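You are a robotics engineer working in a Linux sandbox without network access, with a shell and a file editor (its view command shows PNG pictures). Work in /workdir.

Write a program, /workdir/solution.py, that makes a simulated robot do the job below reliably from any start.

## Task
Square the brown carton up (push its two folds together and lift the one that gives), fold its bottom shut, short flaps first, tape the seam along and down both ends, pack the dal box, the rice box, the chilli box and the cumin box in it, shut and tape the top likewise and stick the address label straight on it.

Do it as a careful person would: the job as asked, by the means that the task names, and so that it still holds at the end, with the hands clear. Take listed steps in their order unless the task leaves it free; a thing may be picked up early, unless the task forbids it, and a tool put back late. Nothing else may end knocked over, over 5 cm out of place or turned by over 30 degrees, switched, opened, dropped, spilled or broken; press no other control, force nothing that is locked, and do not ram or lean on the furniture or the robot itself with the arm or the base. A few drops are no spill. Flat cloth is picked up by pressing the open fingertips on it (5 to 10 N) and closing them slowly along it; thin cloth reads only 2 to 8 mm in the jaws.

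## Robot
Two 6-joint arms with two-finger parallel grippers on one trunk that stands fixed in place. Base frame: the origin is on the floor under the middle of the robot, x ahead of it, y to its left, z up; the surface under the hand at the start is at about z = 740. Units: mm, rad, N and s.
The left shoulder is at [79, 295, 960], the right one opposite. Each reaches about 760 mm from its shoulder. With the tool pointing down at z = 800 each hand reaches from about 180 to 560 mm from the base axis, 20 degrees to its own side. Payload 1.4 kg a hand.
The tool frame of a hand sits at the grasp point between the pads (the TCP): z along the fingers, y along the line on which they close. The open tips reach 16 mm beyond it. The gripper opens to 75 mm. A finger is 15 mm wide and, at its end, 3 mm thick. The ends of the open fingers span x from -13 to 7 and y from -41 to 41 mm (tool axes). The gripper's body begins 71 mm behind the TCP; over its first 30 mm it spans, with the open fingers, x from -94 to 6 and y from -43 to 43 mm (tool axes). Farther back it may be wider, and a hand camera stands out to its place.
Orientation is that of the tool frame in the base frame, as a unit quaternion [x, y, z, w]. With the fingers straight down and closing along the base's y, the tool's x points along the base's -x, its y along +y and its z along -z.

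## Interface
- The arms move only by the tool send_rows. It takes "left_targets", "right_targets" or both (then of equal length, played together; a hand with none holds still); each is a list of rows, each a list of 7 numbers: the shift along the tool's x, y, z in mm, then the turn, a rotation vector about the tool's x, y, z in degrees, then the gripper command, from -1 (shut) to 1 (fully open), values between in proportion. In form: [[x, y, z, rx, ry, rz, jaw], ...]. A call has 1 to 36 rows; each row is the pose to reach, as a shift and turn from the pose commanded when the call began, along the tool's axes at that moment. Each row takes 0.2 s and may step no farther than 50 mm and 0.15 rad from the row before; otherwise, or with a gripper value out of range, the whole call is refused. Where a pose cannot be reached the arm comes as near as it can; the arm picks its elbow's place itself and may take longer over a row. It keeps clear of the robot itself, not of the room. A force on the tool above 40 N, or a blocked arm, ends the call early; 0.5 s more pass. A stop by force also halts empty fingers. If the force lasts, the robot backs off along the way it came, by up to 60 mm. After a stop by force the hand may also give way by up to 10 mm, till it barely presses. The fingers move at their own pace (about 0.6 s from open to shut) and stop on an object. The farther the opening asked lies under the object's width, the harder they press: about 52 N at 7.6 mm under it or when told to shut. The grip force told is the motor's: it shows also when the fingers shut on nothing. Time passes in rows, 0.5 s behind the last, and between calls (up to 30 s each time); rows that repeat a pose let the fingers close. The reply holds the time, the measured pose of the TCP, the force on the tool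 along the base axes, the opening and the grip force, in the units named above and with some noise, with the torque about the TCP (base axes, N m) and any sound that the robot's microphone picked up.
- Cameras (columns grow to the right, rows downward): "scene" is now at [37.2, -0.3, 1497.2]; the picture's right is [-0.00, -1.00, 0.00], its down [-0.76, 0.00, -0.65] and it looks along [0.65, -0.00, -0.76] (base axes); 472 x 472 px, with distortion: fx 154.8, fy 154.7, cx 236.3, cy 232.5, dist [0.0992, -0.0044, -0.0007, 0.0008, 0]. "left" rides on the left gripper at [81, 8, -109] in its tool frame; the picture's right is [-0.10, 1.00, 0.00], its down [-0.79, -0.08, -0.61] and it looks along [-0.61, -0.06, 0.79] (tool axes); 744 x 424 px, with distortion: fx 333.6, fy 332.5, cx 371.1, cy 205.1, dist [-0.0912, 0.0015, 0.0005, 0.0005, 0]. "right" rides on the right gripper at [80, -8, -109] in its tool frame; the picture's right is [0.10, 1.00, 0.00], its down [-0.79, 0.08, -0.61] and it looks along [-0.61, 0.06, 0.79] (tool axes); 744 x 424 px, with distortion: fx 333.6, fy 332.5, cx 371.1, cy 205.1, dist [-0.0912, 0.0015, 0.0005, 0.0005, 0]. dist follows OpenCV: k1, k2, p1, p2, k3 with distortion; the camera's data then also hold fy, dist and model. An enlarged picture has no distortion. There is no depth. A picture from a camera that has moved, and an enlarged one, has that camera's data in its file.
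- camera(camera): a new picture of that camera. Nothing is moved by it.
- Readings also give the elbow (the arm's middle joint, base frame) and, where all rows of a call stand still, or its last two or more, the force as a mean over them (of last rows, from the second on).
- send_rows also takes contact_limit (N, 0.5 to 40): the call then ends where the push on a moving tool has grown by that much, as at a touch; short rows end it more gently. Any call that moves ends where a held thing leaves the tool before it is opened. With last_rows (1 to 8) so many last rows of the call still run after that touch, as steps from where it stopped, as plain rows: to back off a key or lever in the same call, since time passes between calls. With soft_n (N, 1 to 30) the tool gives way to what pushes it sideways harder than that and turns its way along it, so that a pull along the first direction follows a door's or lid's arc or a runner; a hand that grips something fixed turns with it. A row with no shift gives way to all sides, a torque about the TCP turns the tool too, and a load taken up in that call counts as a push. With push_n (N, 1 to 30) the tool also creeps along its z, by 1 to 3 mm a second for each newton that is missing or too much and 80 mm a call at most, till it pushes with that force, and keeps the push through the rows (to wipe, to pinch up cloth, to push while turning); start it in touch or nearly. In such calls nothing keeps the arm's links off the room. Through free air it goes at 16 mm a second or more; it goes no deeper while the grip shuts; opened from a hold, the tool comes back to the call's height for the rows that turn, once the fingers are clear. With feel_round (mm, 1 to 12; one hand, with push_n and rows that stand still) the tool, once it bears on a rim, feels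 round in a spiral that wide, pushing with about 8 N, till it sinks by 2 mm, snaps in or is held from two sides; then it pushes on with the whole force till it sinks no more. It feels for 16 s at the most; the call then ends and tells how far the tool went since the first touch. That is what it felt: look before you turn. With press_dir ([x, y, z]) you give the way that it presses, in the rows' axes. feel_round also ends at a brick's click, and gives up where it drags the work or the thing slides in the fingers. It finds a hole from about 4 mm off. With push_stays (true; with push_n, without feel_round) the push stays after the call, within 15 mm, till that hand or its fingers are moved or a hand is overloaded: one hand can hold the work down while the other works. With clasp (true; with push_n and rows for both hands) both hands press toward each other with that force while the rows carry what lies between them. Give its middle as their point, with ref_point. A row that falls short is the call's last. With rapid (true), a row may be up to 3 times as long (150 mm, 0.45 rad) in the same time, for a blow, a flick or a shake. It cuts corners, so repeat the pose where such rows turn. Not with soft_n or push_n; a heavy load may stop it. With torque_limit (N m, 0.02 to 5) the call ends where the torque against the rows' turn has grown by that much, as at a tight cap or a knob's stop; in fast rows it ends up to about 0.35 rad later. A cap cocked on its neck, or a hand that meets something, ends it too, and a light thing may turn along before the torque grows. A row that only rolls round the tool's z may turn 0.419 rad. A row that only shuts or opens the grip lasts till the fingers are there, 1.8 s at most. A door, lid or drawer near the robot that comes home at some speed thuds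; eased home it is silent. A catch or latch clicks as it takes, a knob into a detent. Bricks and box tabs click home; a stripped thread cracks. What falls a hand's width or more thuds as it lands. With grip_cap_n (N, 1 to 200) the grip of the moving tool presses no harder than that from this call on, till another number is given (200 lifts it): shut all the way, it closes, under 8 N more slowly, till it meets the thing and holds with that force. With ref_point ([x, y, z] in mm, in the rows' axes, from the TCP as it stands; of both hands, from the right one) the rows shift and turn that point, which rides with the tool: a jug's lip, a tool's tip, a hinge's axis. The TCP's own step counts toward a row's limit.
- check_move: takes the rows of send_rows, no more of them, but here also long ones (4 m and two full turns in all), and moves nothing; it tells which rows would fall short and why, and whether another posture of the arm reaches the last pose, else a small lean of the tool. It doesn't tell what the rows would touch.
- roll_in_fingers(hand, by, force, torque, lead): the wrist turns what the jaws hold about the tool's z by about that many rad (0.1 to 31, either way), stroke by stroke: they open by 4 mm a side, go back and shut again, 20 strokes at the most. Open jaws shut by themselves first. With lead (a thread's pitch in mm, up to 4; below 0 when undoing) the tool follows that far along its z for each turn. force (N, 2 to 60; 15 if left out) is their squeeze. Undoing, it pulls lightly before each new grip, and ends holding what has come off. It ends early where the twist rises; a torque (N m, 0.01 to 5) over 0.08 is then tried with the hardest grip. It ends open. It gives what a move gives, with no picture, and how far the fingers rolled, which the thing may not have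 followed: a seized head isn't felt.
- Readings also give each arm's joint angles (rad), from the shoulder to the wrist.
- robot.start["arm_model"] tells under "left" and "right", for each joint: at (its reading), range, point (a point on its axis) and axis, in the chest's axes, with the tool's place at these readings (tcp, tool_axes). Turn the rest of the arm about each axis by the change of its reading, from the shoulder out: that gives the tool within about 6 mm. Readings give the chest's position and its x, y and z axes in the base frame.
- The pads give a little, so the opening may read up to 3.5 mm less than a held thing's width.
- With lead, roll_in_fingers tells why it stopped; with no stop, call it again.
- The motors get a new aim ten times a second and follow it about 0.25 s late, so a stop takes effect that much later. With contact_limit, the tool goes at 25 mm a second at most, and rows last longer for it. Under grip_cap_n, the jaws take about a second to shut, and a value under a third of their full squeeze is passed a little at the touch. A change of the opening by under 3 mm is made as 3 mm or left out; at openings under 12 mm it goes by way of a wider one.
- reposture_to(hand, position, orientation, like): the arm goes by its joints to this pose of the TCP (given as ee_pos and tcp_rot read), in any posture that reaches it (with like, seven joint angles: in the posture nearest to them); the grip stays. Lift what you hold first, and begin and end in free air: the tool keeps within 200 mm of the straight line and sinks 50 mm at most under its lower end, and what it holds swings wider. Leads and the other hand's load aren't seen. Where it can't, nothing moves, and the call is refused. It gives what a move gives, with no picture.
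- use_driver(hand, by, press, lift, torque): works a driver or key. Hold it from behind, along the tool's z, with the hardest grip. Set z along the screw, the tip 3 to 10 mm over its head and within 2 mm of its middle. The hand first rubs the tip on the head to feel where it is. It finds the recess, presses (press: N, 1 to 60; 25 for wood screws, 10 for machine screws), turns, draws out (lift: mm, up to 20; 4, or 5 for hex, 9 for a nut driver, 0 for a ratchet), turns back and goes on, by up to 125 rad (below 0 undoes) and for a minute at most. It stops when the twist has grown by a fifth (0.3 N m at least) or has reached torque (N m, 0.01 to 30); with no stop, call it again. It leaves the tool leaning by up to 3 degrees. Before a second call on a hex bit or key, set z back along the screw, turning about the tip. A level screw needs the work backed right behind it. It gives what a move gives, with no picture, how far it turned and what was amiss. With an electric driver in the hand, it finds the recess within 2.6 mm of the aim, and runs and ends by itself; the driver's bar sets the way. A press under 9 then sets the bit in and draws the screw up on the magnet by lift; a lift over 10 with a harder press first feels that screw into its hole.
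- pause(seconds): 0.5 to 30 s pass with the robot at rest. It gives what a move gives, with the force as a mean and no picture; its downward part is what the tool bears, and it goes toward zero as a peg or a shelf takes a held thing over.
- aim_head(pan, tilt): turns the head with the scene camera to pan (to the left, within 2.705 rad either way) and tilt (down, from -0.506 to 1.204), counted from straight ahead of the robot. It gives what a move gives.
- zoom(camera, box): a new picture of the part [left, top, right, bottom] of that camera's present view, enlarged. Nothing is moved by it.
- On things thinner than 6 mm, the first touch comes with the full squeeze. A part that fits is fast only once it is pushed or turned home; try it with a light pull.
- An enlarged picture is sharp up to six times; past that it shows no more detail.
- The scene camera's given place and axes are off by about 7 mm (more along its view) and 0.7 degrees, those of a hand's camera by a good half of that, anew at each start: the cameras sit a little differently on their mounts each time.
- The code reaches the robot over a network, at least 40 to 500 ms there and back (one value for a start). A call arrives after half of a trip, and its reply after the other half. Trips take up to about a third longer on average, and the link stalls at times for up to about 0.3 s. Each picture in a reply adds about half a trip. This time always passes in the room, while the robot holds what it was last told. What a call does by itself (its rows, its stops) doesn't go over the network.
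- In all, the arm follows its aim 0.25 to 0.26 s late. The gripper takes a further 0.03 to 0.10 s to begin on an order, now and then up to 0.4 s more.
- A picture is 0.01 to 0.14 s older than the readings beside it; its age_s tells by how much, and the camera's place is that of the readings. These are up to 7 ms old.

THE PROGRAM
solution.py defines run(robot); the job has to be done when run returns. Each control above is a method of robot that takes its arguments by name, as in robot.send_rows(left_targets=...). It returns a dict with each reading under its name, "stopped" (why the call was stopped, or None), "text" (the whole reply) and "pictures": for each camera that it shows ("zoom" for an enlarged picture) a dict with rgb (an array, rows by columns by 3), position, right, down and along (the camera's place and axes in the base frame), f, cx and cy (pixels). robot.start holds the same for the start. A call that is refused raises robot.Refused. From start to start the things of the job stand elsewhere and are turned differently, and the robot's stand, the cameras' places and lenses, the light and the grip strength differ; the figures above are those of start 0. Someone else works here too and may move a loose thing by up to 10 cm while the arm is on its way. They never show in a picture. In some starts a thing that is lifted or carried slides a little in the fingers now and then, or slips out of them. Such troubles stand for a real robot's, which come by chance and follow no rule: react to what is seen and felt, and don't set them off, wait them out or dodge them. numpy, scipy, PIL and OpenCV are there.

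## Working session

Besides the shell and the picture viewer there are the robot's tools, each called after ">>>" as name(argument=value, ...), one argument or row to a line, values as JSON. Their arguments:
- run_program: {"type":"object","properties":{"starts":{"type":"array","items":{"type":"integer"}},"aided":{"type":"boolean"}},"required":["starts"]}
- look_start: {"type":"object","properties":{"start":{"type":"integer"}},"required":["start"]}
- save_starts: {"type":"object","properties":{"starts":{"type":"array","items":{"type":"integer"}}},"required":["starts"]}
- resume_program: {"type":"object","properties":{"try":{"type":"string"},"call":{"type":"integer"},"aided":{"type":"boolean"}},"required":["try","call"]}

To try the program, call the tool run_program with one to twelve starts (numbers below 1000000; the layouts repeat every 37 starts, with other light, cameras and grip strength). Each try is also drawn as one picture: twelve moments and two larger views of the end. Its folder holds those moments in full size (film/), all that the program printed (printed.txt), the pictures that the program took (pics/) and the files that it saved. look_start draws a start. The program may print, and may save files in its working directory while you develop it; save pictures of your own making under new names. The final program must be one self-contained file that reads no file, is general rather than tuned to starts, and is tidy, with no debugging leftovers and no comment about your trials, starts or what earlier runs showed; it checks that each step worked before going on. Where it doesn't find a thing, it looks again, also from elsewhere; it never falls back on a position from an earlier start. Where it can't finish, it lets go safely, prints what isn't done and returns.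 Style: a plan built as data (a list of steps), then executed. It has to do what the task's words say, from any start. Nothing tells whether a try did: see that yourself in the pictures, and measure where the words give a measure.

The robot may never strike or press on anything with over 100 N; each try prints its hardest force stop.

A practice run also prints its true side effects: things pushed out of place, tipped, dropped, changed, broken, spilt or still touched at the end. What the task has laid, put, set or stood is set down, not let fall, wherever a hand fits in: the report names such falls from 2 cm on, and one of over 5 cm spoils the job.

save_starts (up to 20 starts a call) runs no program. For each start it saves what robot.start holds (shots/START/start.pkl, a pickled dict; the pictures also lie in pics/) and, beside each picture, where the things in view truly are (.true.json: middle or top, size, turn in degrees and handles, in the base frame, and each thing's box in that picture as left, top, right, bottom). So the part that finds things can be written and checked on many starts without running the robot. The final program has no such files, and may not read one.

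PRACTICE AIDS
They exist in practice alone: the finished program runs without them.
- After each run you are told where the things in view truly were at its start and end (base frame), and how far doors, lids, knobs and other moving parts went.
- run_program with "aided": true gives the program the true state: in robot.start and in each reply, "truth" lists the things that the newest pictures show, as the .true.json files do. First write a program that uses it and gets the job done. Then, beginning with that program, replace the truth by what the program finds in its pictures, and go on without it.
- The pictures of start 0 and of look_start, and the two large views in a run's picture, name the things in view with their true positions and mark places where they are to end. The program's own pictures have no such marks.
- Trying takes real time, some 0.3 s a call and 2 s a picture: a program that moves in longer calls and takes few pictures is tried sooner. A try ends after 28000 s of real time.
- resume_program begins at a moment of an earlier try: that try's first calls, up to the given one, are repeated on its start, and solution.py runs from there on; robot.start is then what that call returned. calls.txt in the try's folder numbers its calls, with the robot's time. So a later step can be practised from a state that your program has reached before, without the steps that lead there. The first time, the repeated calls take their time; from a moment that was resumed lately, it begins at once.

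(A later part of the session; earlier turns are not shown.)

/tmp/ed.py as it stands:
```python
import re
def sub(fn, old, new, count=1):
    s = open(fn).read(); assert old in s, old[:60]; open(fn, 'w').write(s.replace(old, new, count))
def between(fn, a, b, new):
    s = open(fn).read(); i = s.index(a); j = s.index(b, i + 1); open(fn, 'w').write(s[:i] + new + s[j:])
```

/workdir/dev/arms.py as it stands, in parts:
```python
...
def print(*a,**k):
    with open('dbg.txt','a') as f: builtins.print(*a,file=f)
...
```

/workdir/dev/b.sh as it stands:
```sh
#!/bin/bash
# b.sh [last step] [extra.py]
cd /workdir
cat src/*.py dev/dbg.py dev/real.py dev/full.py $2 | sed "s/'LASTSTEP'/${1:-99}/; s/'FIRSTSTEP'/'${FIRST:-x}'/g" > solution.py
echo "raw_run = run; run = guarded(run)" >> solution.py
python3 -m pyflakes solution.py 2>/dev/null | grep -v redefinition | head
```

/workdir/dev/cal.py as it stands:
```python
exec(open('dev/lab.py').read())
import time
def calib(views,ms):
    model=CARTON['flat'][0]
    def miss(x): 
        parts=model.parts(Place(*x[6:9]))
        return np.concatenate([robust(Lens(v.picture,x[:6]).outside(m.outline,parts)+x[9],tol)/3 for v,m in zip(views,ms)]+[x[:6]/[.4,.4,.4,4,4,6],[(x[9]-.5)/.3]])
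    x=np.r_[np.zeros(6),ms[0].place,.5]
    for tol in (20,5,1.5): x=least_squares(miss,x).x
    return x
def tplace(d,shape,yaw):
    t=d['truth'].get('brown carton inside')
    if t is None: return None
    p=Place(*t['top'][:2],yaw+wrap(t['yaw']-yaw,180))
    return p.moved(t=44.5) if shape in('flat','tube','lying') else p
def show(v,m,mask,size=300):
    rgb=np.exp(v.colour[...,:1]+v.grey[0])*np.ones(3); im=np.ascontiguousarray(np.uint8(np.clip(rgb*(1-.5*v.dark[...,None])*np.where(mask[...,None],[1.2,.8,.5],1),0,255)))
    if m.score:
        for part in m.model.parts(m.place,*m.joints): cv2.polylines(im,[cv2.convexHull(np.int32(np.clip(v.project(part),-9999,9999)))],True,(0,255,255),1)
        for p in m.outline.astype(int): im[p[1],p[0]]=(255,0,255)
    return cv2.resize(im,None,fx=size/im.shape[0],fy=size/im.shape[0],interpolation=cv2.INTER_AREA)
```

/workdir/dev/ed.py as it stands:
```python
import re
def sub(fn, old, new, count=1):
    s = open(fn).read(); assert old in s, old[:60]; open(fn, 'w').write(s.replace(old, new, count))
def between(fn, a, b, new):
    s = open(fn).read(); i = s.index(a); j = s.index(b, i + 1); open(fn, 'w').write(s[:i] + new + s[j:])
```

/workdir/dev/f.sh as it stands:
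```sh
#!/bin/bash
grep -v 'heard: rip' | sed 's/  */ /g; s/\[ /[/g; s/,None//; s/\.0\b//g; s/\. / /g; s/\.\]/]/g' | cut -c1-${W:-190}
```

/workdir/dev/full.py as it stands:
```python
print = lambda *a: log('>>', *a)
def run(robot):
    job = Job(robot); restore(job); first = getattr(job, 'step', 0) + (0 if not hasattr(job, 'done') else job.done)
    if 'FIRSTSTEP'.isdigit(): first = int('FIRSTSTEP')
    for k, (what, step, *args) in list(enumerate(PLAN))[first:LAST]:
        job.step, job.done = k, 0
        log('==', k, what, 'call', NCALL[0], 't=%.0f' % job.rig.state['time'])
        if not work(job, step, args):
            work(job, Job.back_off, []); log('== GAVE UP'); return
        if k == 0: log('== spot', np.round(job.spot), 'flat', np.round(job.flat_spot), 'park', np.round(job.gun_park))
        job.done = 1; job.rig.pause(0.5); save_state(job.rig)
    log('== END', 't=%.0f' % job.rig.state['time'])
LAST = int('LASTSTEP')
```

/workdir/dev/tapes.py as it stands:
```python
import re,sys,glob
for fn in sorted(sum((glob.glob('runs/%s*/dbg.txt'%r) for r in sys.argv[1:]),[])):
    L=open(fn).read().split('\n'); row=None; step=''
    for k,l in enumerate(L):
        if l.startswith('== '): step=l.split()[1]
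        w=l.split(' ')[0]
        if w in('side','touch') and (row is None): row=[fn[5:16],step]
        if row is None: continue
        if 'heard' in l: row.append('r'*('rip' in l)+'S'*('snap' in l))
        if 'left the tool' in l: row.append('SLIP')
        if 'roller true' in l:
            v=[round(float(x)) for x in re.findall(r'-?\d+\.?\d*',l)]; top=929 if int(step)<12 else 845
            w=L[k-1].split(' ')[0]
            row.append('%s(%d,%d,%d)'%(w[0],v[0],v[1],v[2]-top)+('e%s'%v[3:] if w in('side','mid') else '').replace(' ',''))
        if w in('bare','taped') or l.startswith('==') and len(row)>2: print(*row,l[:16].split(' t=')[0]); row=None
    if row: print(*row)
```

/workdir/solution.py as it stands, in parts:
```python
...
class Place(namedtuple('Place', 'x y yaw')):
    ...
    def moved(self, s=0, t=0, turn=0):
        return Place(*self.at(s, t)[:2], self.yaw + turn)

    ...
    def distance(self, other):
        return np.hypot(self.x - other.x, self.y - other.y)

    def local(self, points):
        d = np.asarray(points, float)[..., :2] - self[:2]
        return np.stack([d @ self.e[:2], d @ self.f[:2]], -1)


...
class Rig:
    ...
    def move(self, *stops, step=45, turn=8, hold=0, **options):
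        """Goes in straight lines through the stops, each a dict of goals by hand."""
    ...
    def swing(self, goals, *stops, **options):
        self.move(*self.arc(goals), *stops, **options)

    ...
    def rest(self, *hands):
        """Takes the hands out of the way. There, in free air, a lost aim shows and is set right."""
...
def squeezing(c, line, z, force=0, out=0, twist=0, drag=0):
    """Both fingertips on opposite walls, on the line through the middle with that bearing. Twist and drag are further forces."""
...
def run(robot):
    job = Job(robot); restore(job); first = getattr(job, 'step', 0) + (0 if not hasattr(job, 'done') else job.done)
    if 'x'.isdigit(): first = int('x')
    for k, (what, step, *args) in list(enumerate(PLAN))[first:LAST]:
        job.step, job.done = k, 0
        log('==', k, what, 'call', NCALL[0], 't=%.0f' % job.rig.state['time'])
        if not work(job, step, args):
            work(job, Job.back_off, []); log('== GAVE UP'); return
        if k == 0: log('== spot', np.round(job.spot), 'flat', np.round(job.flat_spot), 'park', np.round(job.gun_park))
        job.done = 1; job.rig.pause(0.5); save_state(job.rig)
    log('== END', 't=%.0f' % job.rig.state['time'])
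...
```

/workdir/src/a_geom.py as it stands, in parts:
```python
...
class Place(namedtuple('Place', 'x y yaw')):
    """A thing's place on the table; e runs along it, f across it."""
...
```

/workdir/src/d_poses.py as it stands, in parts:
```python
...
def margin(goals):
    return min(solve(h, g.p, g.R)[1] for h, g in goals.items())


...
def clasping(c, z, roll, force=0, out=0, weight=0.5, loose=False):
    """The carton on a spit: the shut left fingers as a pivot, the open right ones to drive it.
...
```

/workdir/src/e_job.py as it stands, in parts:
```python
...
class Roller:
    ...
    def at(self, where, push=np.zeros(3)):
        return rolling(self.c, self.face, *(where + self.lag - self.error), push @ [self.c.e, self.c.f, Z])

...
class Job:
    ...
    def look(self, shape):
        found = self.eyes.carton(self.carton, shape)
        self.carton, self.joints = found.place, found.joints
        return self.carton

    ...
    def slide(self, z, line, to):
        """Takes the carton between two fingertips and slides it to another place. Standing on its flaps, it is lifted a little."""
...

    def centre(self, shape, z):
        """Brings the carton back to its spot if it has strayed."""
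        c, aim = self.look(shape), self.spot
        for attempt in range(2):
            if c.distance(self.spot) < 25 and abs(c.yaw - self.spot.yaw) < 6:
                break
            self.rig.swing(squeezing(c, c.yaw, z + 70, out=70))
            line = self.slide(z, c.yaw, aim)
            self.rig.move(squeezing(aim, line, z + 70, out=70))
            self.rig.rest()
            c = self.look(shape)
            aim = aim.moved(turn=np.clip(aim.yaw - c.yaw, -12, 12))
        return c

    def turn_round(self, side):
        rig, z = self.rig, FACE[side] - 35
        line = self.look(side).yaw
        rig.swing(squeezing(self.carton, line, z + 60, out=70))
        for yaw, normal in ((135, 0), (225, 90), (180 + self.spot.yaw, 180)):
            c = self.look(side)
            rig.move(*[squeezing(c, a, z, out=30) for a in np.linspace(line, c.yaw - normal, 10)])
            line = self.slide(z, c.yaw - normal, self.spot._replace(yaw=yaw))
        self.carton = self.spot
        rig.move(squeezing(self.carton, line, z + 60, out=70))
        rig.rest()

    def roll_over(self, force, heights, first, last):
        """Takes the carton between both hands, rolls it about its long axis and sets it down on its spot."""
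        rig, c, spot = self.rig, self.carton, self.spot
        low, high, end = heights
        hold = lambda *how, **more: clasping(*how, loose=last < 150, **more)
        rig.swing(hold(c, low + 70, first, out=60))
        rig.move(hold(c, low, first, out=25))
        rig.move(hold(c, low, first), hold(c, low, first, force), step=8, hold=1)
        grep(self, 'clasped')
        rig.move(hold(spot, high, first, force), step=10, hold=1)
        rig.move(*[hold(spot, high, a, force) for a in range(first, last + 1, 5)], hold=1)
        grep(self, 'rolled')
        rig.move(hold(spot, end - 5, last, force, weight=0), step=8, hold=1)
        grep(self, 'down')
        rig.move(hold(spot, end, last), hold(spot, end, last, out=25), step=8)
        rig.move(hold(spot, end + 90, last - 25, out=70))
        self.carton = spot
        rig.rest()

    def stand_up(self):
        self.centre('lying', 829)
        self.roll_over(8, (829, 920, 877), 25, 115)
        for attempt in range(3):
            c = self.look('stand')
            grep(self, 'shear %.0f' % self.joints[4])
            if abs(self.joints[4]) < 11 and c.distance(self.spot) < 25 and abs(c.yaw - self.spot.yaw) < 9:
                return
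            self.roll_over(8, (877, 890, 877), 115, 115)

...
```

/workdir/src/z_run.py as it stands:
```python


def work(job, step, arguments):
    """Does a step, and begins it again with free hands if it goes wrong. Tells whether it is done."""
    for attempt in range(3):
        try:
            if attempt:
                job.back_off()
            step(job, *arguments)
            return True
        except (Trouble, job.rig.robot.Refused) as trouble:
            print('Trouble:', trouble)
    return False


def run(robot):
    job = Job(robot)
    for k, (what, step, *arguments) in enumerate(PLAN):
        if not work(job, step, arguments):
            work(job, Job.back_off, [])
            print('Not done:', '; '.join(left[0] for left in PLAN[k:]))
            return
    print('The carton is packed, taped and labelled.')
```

```bash
cd /workdir; dev/b.sh; sed -i "s/^    for k, (what, step, \*args) in list(enumerate(PLAN))\[first:LAST\]:/    first += first >= 11; LAST = 8 if first == 7 else 99\n&/" solution.py; awk '$2>570 && $2<602' runs/086_start12/calls.txt | tr '\n' ';'
```

```text
236 571.6 s send_rows;237 573.7 s send_rows;238 574.8 s send_rows;239 579.5 s send_rows;240 579.9 s zoom;241 583.0 s zoom;242 585.7 s zoom;243 592.9 s send_rows;244 593.3 s camera;245 595.0 s send_rows;246 601.2 s send_rows;247 601.6 s zoom;
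```

>>> resume_program(
  try="086_start18",
  call=371,
  aided=true,
)

```text
start 18: the program ran to its end; ended at 1322 s after 226 calls; force stops 0; side effects: none; picture: runs/089_start18/film.png
truly, at the start (base frame, mm): brown carton middle [408.0, 61.0, 742.0], turned -87.0 degrees; dal box middle [427.0, 249.0, 773.0], turned -174.0 degrees; brown carton inside top [364.0, 59.0, 828.0], turned -87.0 degrees; rice box middle [649.0, 213.0, 773.0], turned -96.0 degrees; chilli box middle [471.0, 382.0, 770.0], turned 121.0 degrees; cumin box middle [594.0, 399.0, 770.0], turned 55.0 degrees; address label middle [765.0, -303.0, 815.0], turned -96.0 degrees; brown carton front bottom flap middle [315.0, 56.0, 742.0], turned to 0.0 degrees (shut 90.0, open 0.0); brown carton back bottom flap middle [324.0, -114.0, 752.0], turned to 0.0 degrees (shut 90.0, open 0.0); brown carton left bottom flap middle [316.0, 91.0, 749.0], turned to 0.0 degrees (shut 90.0, open 0.0); brown carton back wall middle [418.0, -108.0, 752.0], turned to 178.0 degrees (shut 90.0, open 0.0); brown carton left wall middle [406.0, 96.0, 749.0], turned to 2.0 degrees (shut 90.0, open 0.0); brown carton front top flap middle [502.0, 67.0, 742.0], turned to 0.0 degrees (shut 90.0, open 0.0); brown carton back top flap middle [512.0, -103.0, 752.0], turned to 0.0 degrees (shut 90.0, open 0.0); brown carton left top flap middle [496.0, 102.0, 749.0], turned to 0.0 degrees (shut 90.0, open 0.0)
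truly, at the end (base frame, mm): brown carton middle [520.0, 44.0, 792.0], turned -88.0 degrees; dal box middle [389.0, -24.0, 780.0], turned -92.0 degrees; brown carton inside top [433.0, 40.0, 748.0], turned -88.0 degrees; chilli box middle [394.0, 105.0, 777.0], turned -89.0 degrees; cumin box middle [464.0, 108.0, 777.0], turned 91.0 degrees; address label middle [391.0, 47.0, 845.0], turned 2.0 degrees; red tape gun middle [519.0, -397.0, 769.0], turned 19.0 degrees
truly, parts that move: brown carton front bottom flap turns from 90 (shut) to 0 (open) degrees: 0 at the start, -2.7 to 90.5 on the way, 90 at the end; brown carton back bottom flap turns from 90 (shut) to 0 (open) degrees: 0 at the start, -2.2 to 90.5 on the way, 90 at the end; brown carton left bottom flap turns from 90 (shut) to 0 (open) degrees: 0 at the start, 0 to 152.1 on the way, 89.7 at the end; brown carton back wall turns from 90 (shut) to 0 (open) degrees: 178 at the start, 45 to 178 on the way, 90.3 at the end; brown carton left wall turns from 90 (shut) to 0 (open) degrees: 2 at the start, 2 to 135 on the way, 89.7 at the end; brown carton front top flap turns from 90 (shut) to 0 (open) degrees: 0 at the start, -1.7 to 90.3 on the way, 90.2 at the end; brown carton back top flap turns from 90 (shut) to 0 (open) degrees: 0 at the start, -1.5 to 90.3 on the way, 90.2 at the end; brown carton left top flap turns from 90 (shut) to 0 (open) degrees: 0 at the start, -2.5 to 103.4 on the way, 90 at the end
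```

>>> resume_program(
  try="086_start12",
  call=239,
  aided=true,
)

```text
start 12: the program ran to its end; ended at 1016 s after 167 calls; force stops 0; side effects: none; picture: runs/090_start12/film.png
truly, at the start (base frame, mm): brown carton middle [379.0, -32.0, 742.0], turned -85.0 degrees; dal box middle [372.0, 301.0, 773.0], turned 47.0 degrees; brown carton inside top [335.0, -36.0, 828.0], turned -85.0 degrees; rice box middle [541.0, 344.0, 773.0], turned 143.0 degrees; chilli box middle [516.0, 163.0, 770.0], turned 87.0 degrees; cumin box middle [664.0, 269.0, 770.0], turned -35.0 degrees; address label middle [658.0, -371.0, 815.0], turned -91.0 degrees; brown carton left bottom flap middle [286.0, -6.0, 749.0], turned to 0.0 degrees (shut 90.0, open 0.0); brown carton front bottom flap middle [286.0, -41.0, 742.0], turned to 0.0 degrees (shut 90.0, open 0.0); brown carton left wall middle [376.0, 3.0, 749.0], turned to 2.0 degrees (shut 90.0, open 0.0); brown carton back bottom flap middle [301.0, -210.0, 752.0], turned to 0.0 degrees (shut 90.0, open 0.0); brown carton back wall middle [394.0, -202.0, 752.0], turned to 178.0 degrees (shut 90.0, open 0.0); brown carton left top flap middle [465.0, 11.0, 749.0], turned to 0.0 degrees (shut 90.0, open 0.0); brown carton front top flap middle [473.0, -24.0, 742.0], turned to 0.0 degrees (shut 90.0, open 0.0); brown carton back top flap middle [488.0, -193.0, 752.0], turned to 0.0 degrees (shut 90.0, open 0.0)
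truly, at the end (base frame, mm): brown carton middle [433.0, 36.0, 876.0], turned -88.0 degrees; dal box middle [279.0, 402.0, 773.0], turned 92.0 degrees; brown carton inside top [519.0, 39.0, 921.0], turned -88.0 degrees; rice box middle [404.0, 417.0, 773.0], turned -178.0 degrees; chilli box middle [524.0, 418.0, 770.0], turned -178.0 degrees; cumin box middle [664.0, 269.0, 770.0], turned -35.0 degrees; address label middle [658.0, -371.0, 815.0], turned -91.0 degrees; red tape gun middle [355.0, -555.0, 769.0], turned -113.0 degrees
truly, parts that move: brown carton left bottom flap turns from 90 (shut) to 0 (open) degrees: 0 at the start, 0 to 151.7 on the way, 92 at the end; brown carton front bottom flap turns from 90 (shut) to 0 (open) degrees: 0 at the start, -1.5 to 90.4 on the way, 90.3 at the end; brown carton left wall turns from 90 (shut) to 0 (open) degrees: 2 at the start, 2 to 135 on the way, 88.5 at the end; brown carton back bottom flap turns from 90 (shut) to 0 (open) degrees: 0 at the start, -1.5 to 90.4 on the way, 90.4 at the end; brown carton back wall turns from 90 (shut) to 0 (open) degrees: 178 at the start, 45 to 178 on the way, 91.5 at the end; brown carton left top flap turns from 90 (shut) to 0 (open) degrees: 0 at the start, 0 to 0 on the way, -0 at the end; brown carton front top flap turns from 90 (shut) to 0 (open) degrees: 0 at the start, -9.3 to 7.3 on the way, -0.2 at the end; brown carton back top flap turns from 90 (shut) to 0 (open) degrees: 0 at the start, -1.9 to 14.7 on the way, 0.9 at the end
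```

```bash
cd /workdir; python3 dev/sum.py 089; python3 dev/sum.py 090; python3 dev/tapes.py 089 090; cat runs/089_start18/dbg.txt | W=170 dev/f.sh | grep -v "roller true\|^wall\|^feel\|^side\|^touch\|^top\|^mid\|^lag\|snap" | head -50; cat runs/090_start12/dbg.txt | W=130 dev/f.sh | grep -v "roller true\|^wall\|^feel\|^side\|^touch\|^top\|^mid\|^lag\|snap" | head -30
```

```text
18 -> END 20:mv-carton
12 -> END 7:mv-cartonx3 7:syncx3 7:mv-tapex3 7:slipR@761 7:bare [-102 110] 7:?carton
089_start18 19 t(-50,-5,12) S s(-23,-118,-27)e[-3,0,-6] r f(-136,-3,-28) rS w(-136,3,-58) rS w(-136,-1,-9) r t(-110,-5,12) r r m(23,-1,12)e[-3,-4,-5] S taped
089_start18 22 t(-54,-5,12) s(-28,-117,-29)e[-3,-3,-6] r f(-136,-1,-35) rS w(-138,1,-59) rS w(-138,-3,-10) r S r t(-108,-3,12) r r m(21,-1,12)e[-3,-5,-6] S taped
090_start12 7 t(-53,1,13) S s(-30,-120,-26)e[0,-3,-5] r f(-138,4,-30) r w(-138,7,-58) r r w(-139,1,-7) r t(-113,6,13) r r m(17,7,12)e[3,-8,-5] rS taped
restored 795 795
== 17 fold the short flaps of the top call 0 t=795
span 177 t=804 l tip[431 123 893] e[12 12 7] F[-1 5 3] g0 | r tip[426 -54 897] e[10 -6 13] F[-1 -4 4] g0 i:([448,32,748],89) ltf:35.1 rtf:36.9
short t=820 l tip[430 93 833] e[13 -10 17] F[0 -1 4] g0 | r tip[428 -31 835] e[15 10 23] F[0 1 3] g0 i:([448,32,748],89) ltf:103.4 rtf:106.4
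slid t=834 l tip[430 93 833] e[13 -10 17] F[1 0 4] g0 | r tip[479 97 854] e[3 -5 4] F[4 0 0] g0 i:([448,32,748],89) ltf:82.3 rtf:106.5
bridge t=840 l tip[429 93 832] e[13 -10 17] F[2 -1 4] g0 | r tip[474 102 823] e[49 46 110] F[0 -4 21] g0 i:([448,32,748],89) ltf:98.5 rtf:106.9
== 18 fold the long flaps of the top call 12 t=844
near 10 t=849 l tip[377 50 919] e[-17 -9 -11] F[-6 0 -2] g0 | r tip[472 102 822] e[63 46 111] F[1 -5 20] g0 i:([448,32,748],89) ltf:98.7 rtf:106.9 ftf:12.9
near 45 t=851 l tip[412 49 899] e[-2 -20 20] F[-4 -1 5] g0 | r tip[473 102 823] e[67 46 112] F[0 -5 21] g0 i:([448,32,748],89) ltf:98.9 rtf:106.9 ftf:46.7
near 55 t=853 l tip[417 49 891] e[5 -21 30] F[-5 -1 7] g0 | r tip[473 102 823] e[67 46 112] F[1 -4 20] g0 i:([448,32,748],89) ltf:98.9 rtf:106.9 ftf:54.2
drawn t=860 l tip[417 48 892] e[3 -13 18] F[-3 0 4] g0 | r tip[478 -113 948] e[0 2 -3] F[3 -1 0] g0 i:([448,32,748],89) ltf:87.8 rtf:87.5 ftf:54.6
long t=872 l tip[422 22 848] e[56 -27 66] F[-5 6 20] g0 | r tip[542 17 886] e[0 -2 -2] F[1 0 -1] g0 i:([443,25,748],88)
far t=886 l tip[353 3 828] e[-4 -2 -1] F[0 1 0] g0 | r tip[474 15 849] e[39 23 73] F[1 1 10] g0 i:([445,25,748],88) ftf:43
held t=897 l tip[445 86 849] e[59 -37 89] F[0 1 21] g70 | r tip[486 10 849] e[50 18 73] F[2 0 10] g0 i:([440,24,748],86)
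shut t=904 l tip[445 86 849] e[59 -37 89] F[0 -1 22] g70 i:([440,24,748],86)
== 19 tape one end and half the seam of the top call 31 t=905
taped t=998 l tip[440 76 852] e[35 -28 68] F[0 0 14] g70 i:([440,24,748],86)
 end 96
== 20 turn the carton round call 88 t=1022
 moved carton [448 41 135] [478 61 124]
== 21 hold the flaps of the top down call 119 t=1090
held t=1104 l tip[427 96 849] e[60 -35 85] F[-1 0 20] g70 i:([434,41,748],-88)
== 22 tape the other end and half of the top call 123 t=1105
taped t=1200 l tip[430 93 852] e[42 -24 66] F[-1 -1 16] g70 i:([434,41,748],-88)
 end 94
== 23 see that the seam of the top is taped all along call 180 t=1224
seam [] t=1224 i:([434,41,748],-88)
== 24 stick the label on call 183 t=1228
label [4 2.9 -0.6] t=1248 r tip[397 10 886] e[3 0 1] F[0 -1 1] g0 i:([434,41,748],-88)
stuck [11 -43] -0.3 t=1289 i:([433,40,748],-88)
== 25 put the tape gun back call 209 t=1292
== END t=1322
restored 579.5 579.5
== 7 tape one end and half the seam of the bottom call 0 t=580
 moved carton [462 13 92] [466 94 95]
 !! resync left [-7 -4 9]
far t=652 l tip[389 -8 913] e[1 0 0] F[0 -1 0] g0 | r tip[499 9 937] e[25 22 82] F[0 0 12] g0 i:([501,36,921],-89) rbf:93.9
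held t=664 l tip[480 78 931] e[62 -34 104] F[0 0 20] g70 | r tip[500 9 937] e[25 22 82] F[-1 0 12] g0 i:([502,36,921],-89) rbf:93.
shut t=672 l tip[480 78 931] e[63 -35 104] F[0 -1 20] g70 i:([500,36,921],-89) rbf:93.9
 moved tape gun [360 -500 -114] [609 -722 91]
 moved tape gun [609 -722 91] [520 -645 105]
 ## 703 right hand out of reach, approached as far as the arm can: row 13 (row 13: the arm would meet the robot's body; short by 1
 !! resync right [10 -5 -3]
 moved tape gun [520 -645 105] [421 -582 116]
 ## 761 stopped in row 4 (right hand): the held thing left the tool; the comma
bare [-102 110] t=771 l tip[483 75 941] e[-2 3 -5] F[-1 -1 1] g70 i:([500,36,921],-89) rbf:93.9
 !! resync left [-11 -6 15]
 moved carton [449 27 91] [499 24 91]
 moved carton [449 27 91] [499 22 92]
far t=850 l tip[411 -8 915] e[2 0 2] F[0 0 1] g0 | r tip[520 11 938] e[24 23 85] F[0 0 12] g0 i:([522,38,921],-88) rbf:93.8
held t=862 l tip[500 77 931] e[62 -35 109] F[1 -1 21] g70 | r tip[520 11 937] e[24 23 85] F[-1 0 12] g0 i:([522,38,921],-88) rbf:9
shut t=870 l tip[500 78 932] e[63 -34 109] F[0 -1 20] g70 i:([522,38,921],-88) rbf:93.8
 ?eye carton bottom 0.90 [89 89 89 89 -1] [520 30 91] err [-8 -2 -1]
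taped t=988 l tip[523 84 935] e[41 -24 86] F[0 -1 14] g70 i:([519,39,921],-88) rbf:93.9
 end 56
== END t=1015
```

```bash
cd /workdir && grep -n "^lag\|carton\|resync" runs/090_start12/dbg.txt | W=170 dev/f.sh; grep -n "^lag" runs/088_start14/dbg.txt | head -3 | W=170 dev/f.sh; grep carton runs/090_start12/err.txt | cut -c1-120| head -12; grep "^lag" runs/089_start18/dbg.txt | W=170 dev/f.sh
```

```text
3: moved carton [462 13 92] [466 94 95]
4:lag [-0 -1 -0] t=598 l tip[439 153 899] e[-2 17 -12] F[0 4 0] g0 | r tip[451 -94 905] e[5 -13 -8] F[2 -3 -1] g0 i:([477,35,921],-84) lbf:92.2 rbf:94.1
5: !! resync left [-7 -4 9]
6:lag [-0 1 -2] t=619 l tip[454 150 904] e[5 15 -7] F[0 4 0] g0 | r tip[445 -98 904] e[6 -16 -9] F[0 -4 0] g0 i:([478,29,921],-88) lbf:92.2 rbf:94.1
13: !! resync right [10 -5 -3]
17: !! resync left [-11 -6 15]
18:lag [-2 -0 -0] t=795 l tip[448 151 904] e[7 16 -8] F[1 4 0] g0 | r tip[453 -96 904] e[7 -15 -9] F[2 -4 0] g0 i:([499,31,921],-88) rbf:93.9
19: moved carton [449 27 91] [499 24 91]
20:lag [0 2 -1] t=815 l tip[447 149 904] e[5 14 -7] F[0 3 0] g0 | r tip[452 -98 902] e[7 -17 -11] F[1 -4 -1] g0 i:([499,29,921],-88) rbf:93.9
21: moved carton [449 27 91] [499 22 92]
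25: ?eye carton bottom 0.90 [89 89 89 89 -1] [520 30 91] err [-8 -2 -1]
4:lag [-0 0 -1] t=555 l tip[439 163 906] e[2 14 -6] F[-2 5 -1] g0 | r tip[456 -81 905] e[7 -13 -7] F[1 -4 -1] g0 i:([469,43,921],-84) lbf:92.2 rbf:92.8
37:lag [-1 0 1] t=801 l tip[365 128 907] e[-8 9 -16] F[-2 2 0] g0 | r tip[532 -46 907] e[20 -17 1] F[1 -4 0] g0 i:([451,41,921],-47) lbf:93.6 rbf:92.7
38:lag [-1 -1 2] t=818 l tip[389 103 908] e[-8 9 -16] F[-2 3 0] g0 | r tip[507 -21 906] e[19 -16 0] F[2 -4 -1] g0 i:([423,15,921],41) lbf:93.2 rbf:92.5
580 carton bottom 0.91 [89. 89. 89. 89. -1.] [466.  94.  95.] [-5. -0. -0.]
580 carton bottom 0.91 [89. 89. 89. 89. -0.] [466.  93.  95.] [-6. -0.  0.]
606 carton bottom 0.92 [89. 89. 89. 89. -1.] [477.  28.  95.] [-7. -1. -1.]
627 carton bottom 0.92 [89. 89. 89. 89. -1.] [478.  22.  91.] [-7. -0. -1.]
771 carton bottom 0.89 [89. 89. 89. 89. -1.] [499.  29.  91.] [-7. -1. -0.]
782 carton bottom 0.93 [89. 89. 89. 89. -1.] [500.  29.  91.] [-7. -1. -0.]
803 carton bottom 0.93 [89. 89. 89. 89. -1.] [499.  24.  91.] [-7. -0. -1.]
823 carton bottom 0.93 [89. 89. 89. 89. -1.] [499.  22.  92.] [-7. -0. -0.]
888 carton bottom 0.90 [89. 89. 89. 89. -1.] [520.  30.  91.] [-8. -2. -1.]
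988 carton bottom 0.90 [89. 89. 89. 89. -1.] [519.  32.  91.] [-7.  0. -1.]
lag [-10 -5 -2] t=1039 l tip[366 129 811] e[-27 30 -38] F[-4 5 -1] g0 | r tip[549 -38 827] e[49 -41 5] F[3 -8 1] g0 i:([486,65,748],127)
lag [-3 -2 -3] t=1040 l tip[357 125 811] e[-28 28 -37] F[-4 6 0] g0 | r tip[543 -41 827] e[54 -35 4] F[8 -6 0] g0 i:([482,63,748],126)
lag [2 0 -1] t=1041 l tip[354 127 810] e[-29 27 -35] F[-6 7 1] g0 | r tip[536 -46 827] e[52 -34 3] F[8 -6 1] g0 i:([478,61,748],124)
lag [15 4 1] t=1058 l tip[368 99 799] e[-32 38 -46] F[-4 8 0] g0 | r tip[498 -26 804] e[39 -38 -7] F[4 -7 0] g0 i:([436,37,748],-148)
lag [3 1 -3] t=1060 l tip[376 98 801] e[-37 33 -44] F[-7 8 0] g0 | r tip[512 -18 804] e[39 -37 -6] F[3 -6 -1] g0 i:([443,37,748],-142)
lag [3 0 -2] t=1061 l tip[377 99 801] e[-39 30 -41] F[-6 7 1] g0 | r tip[513 -18 804] e[36 -36 -7] F[5 -6 -2] g0 i:([443,37,748],-141)
lag [-10 -2 -4] t=1078 l tip[439 166 805] e[11 35 -15] F[1 8 -1] g0 | r tip[476 -79 824] e[5 -37 -18] F[-1 -9 -1] g0 i:([436,43,748],-90)
lag [0 -1 -5] t=1079 l tip[427 164 801] e[4 35 -17] F[-1 9 0] g0 | r tip[467 -80 827] e[9 -33 -16] F[2 -7 0] g0 i:([434,41,748],-88)
lag [-0 -1 -3] t=1080 l tip[432 164 800] e[3 37 -15] F[-2 10 1] g0 | r tip[464 -81 830] e[10 -32 -16] F[1 -7 -1] g0 i:([434,41,748],-88)
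```

```bash
cd /workdir && cat > /tmp/b.py <<'E'
exec(open('dev/cal.py').read())
for z,roll in ((855,8),(814,175),(814,188)):
    print(z,roll,[[round(margin(clasping(c,z+dz,roll,out=o))) for dz,o in ((0,0),(0,25),(70,60))] for c in (Place(448,41,93),Place(490,41,93),Place(530,41,93),Place(560,20,88),Place(520,60,99),Place(470,-40,80))])
E
python3 /tmp/b.py
```

```text
855 8 [[8, 7, 7], [8, 8, 8], [8, 8, 7], [8, 7, 8], [8, 8, 8], [7, 7, 8]]
814 175 [[7, 7, 7], [7, 7, 7], [7, 7, 7], [7, 7, 7], [7, 7, 7], [7, 7, 7]]
814 188 [[7, 7, 7], [7, 7, 7], [7, 7, 7], [7, 7, 7], [7, 7, 7], [7, 7, 7]]
```

```bash
cd /workdir && python3 - <<'E'
exec(open('dev/ed.py').read())
J='src/e_job.py'
between(J, "    def centre(self, shape, z):", "    def turn_round", '''    def centre(self, shape, z):
        """Brings the carton back to its spot if it has strayed. Drawing it nearer takes the firmer hold of the whole hands."""
        c, aim = self.look(shape), self.spot
        for attempt in range(3):
            along, across = self.spot.local(c.at())
            if across > 27 and shape != 'lying' and abs(along) < 50 and abs(c.yaw - self.spot.yaw) < 12:
                height, roll = (855, 8) if shape == 'bottom' else (814, 175)
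                self.roll_over(10, (height, height + 8, height), roll, roll)
            elif c.distance(self.spot) > 28 or abs(c.yaw - self.spot.yaw) > 6:
                self.rig.swing(squeezing(c, c.yaw, z + 70, out=70))
                line = self.slide(z, c.yaw, aim)
                self.rig.move(squeezing(aim, line, z + 70, out=70))
                self.rig.rest()
            else:
                break
            c = self.look(shape)
            aim = aim.moved(turn=np.clip(aim.yaw - c.yaw, -12, 12))
        return c

''')
sub(J, "    def roll_over(self, force, heights, first, last):", "    def roll_over(self, force, heights, first, last, loose=False):")
sub(J, "clasping(*how, loose=last < 150, **more)", "clasping(*how, loose=loose, **more)")
sub(J, "rig.move(hold(spot, end + 90, last - 25, out=70))", "rig.move(hold(spot, end + 90, max(8, last - 25), out=70))")
sub(J, "self.roll_over(8, (829, 920, 877), 25, 115)", "self.roll_over(8, (829, 920, 877), 25, 115, loose=True)")
sub(J, "self.roll_over(8, (877, 890, 877), 115, 115)", "self.roll_over(8, (877, 890, 877), 115, 115, loose=True)")
E
dev/b.sh; grep -c "first += first" solution.py
```

```text
0
```

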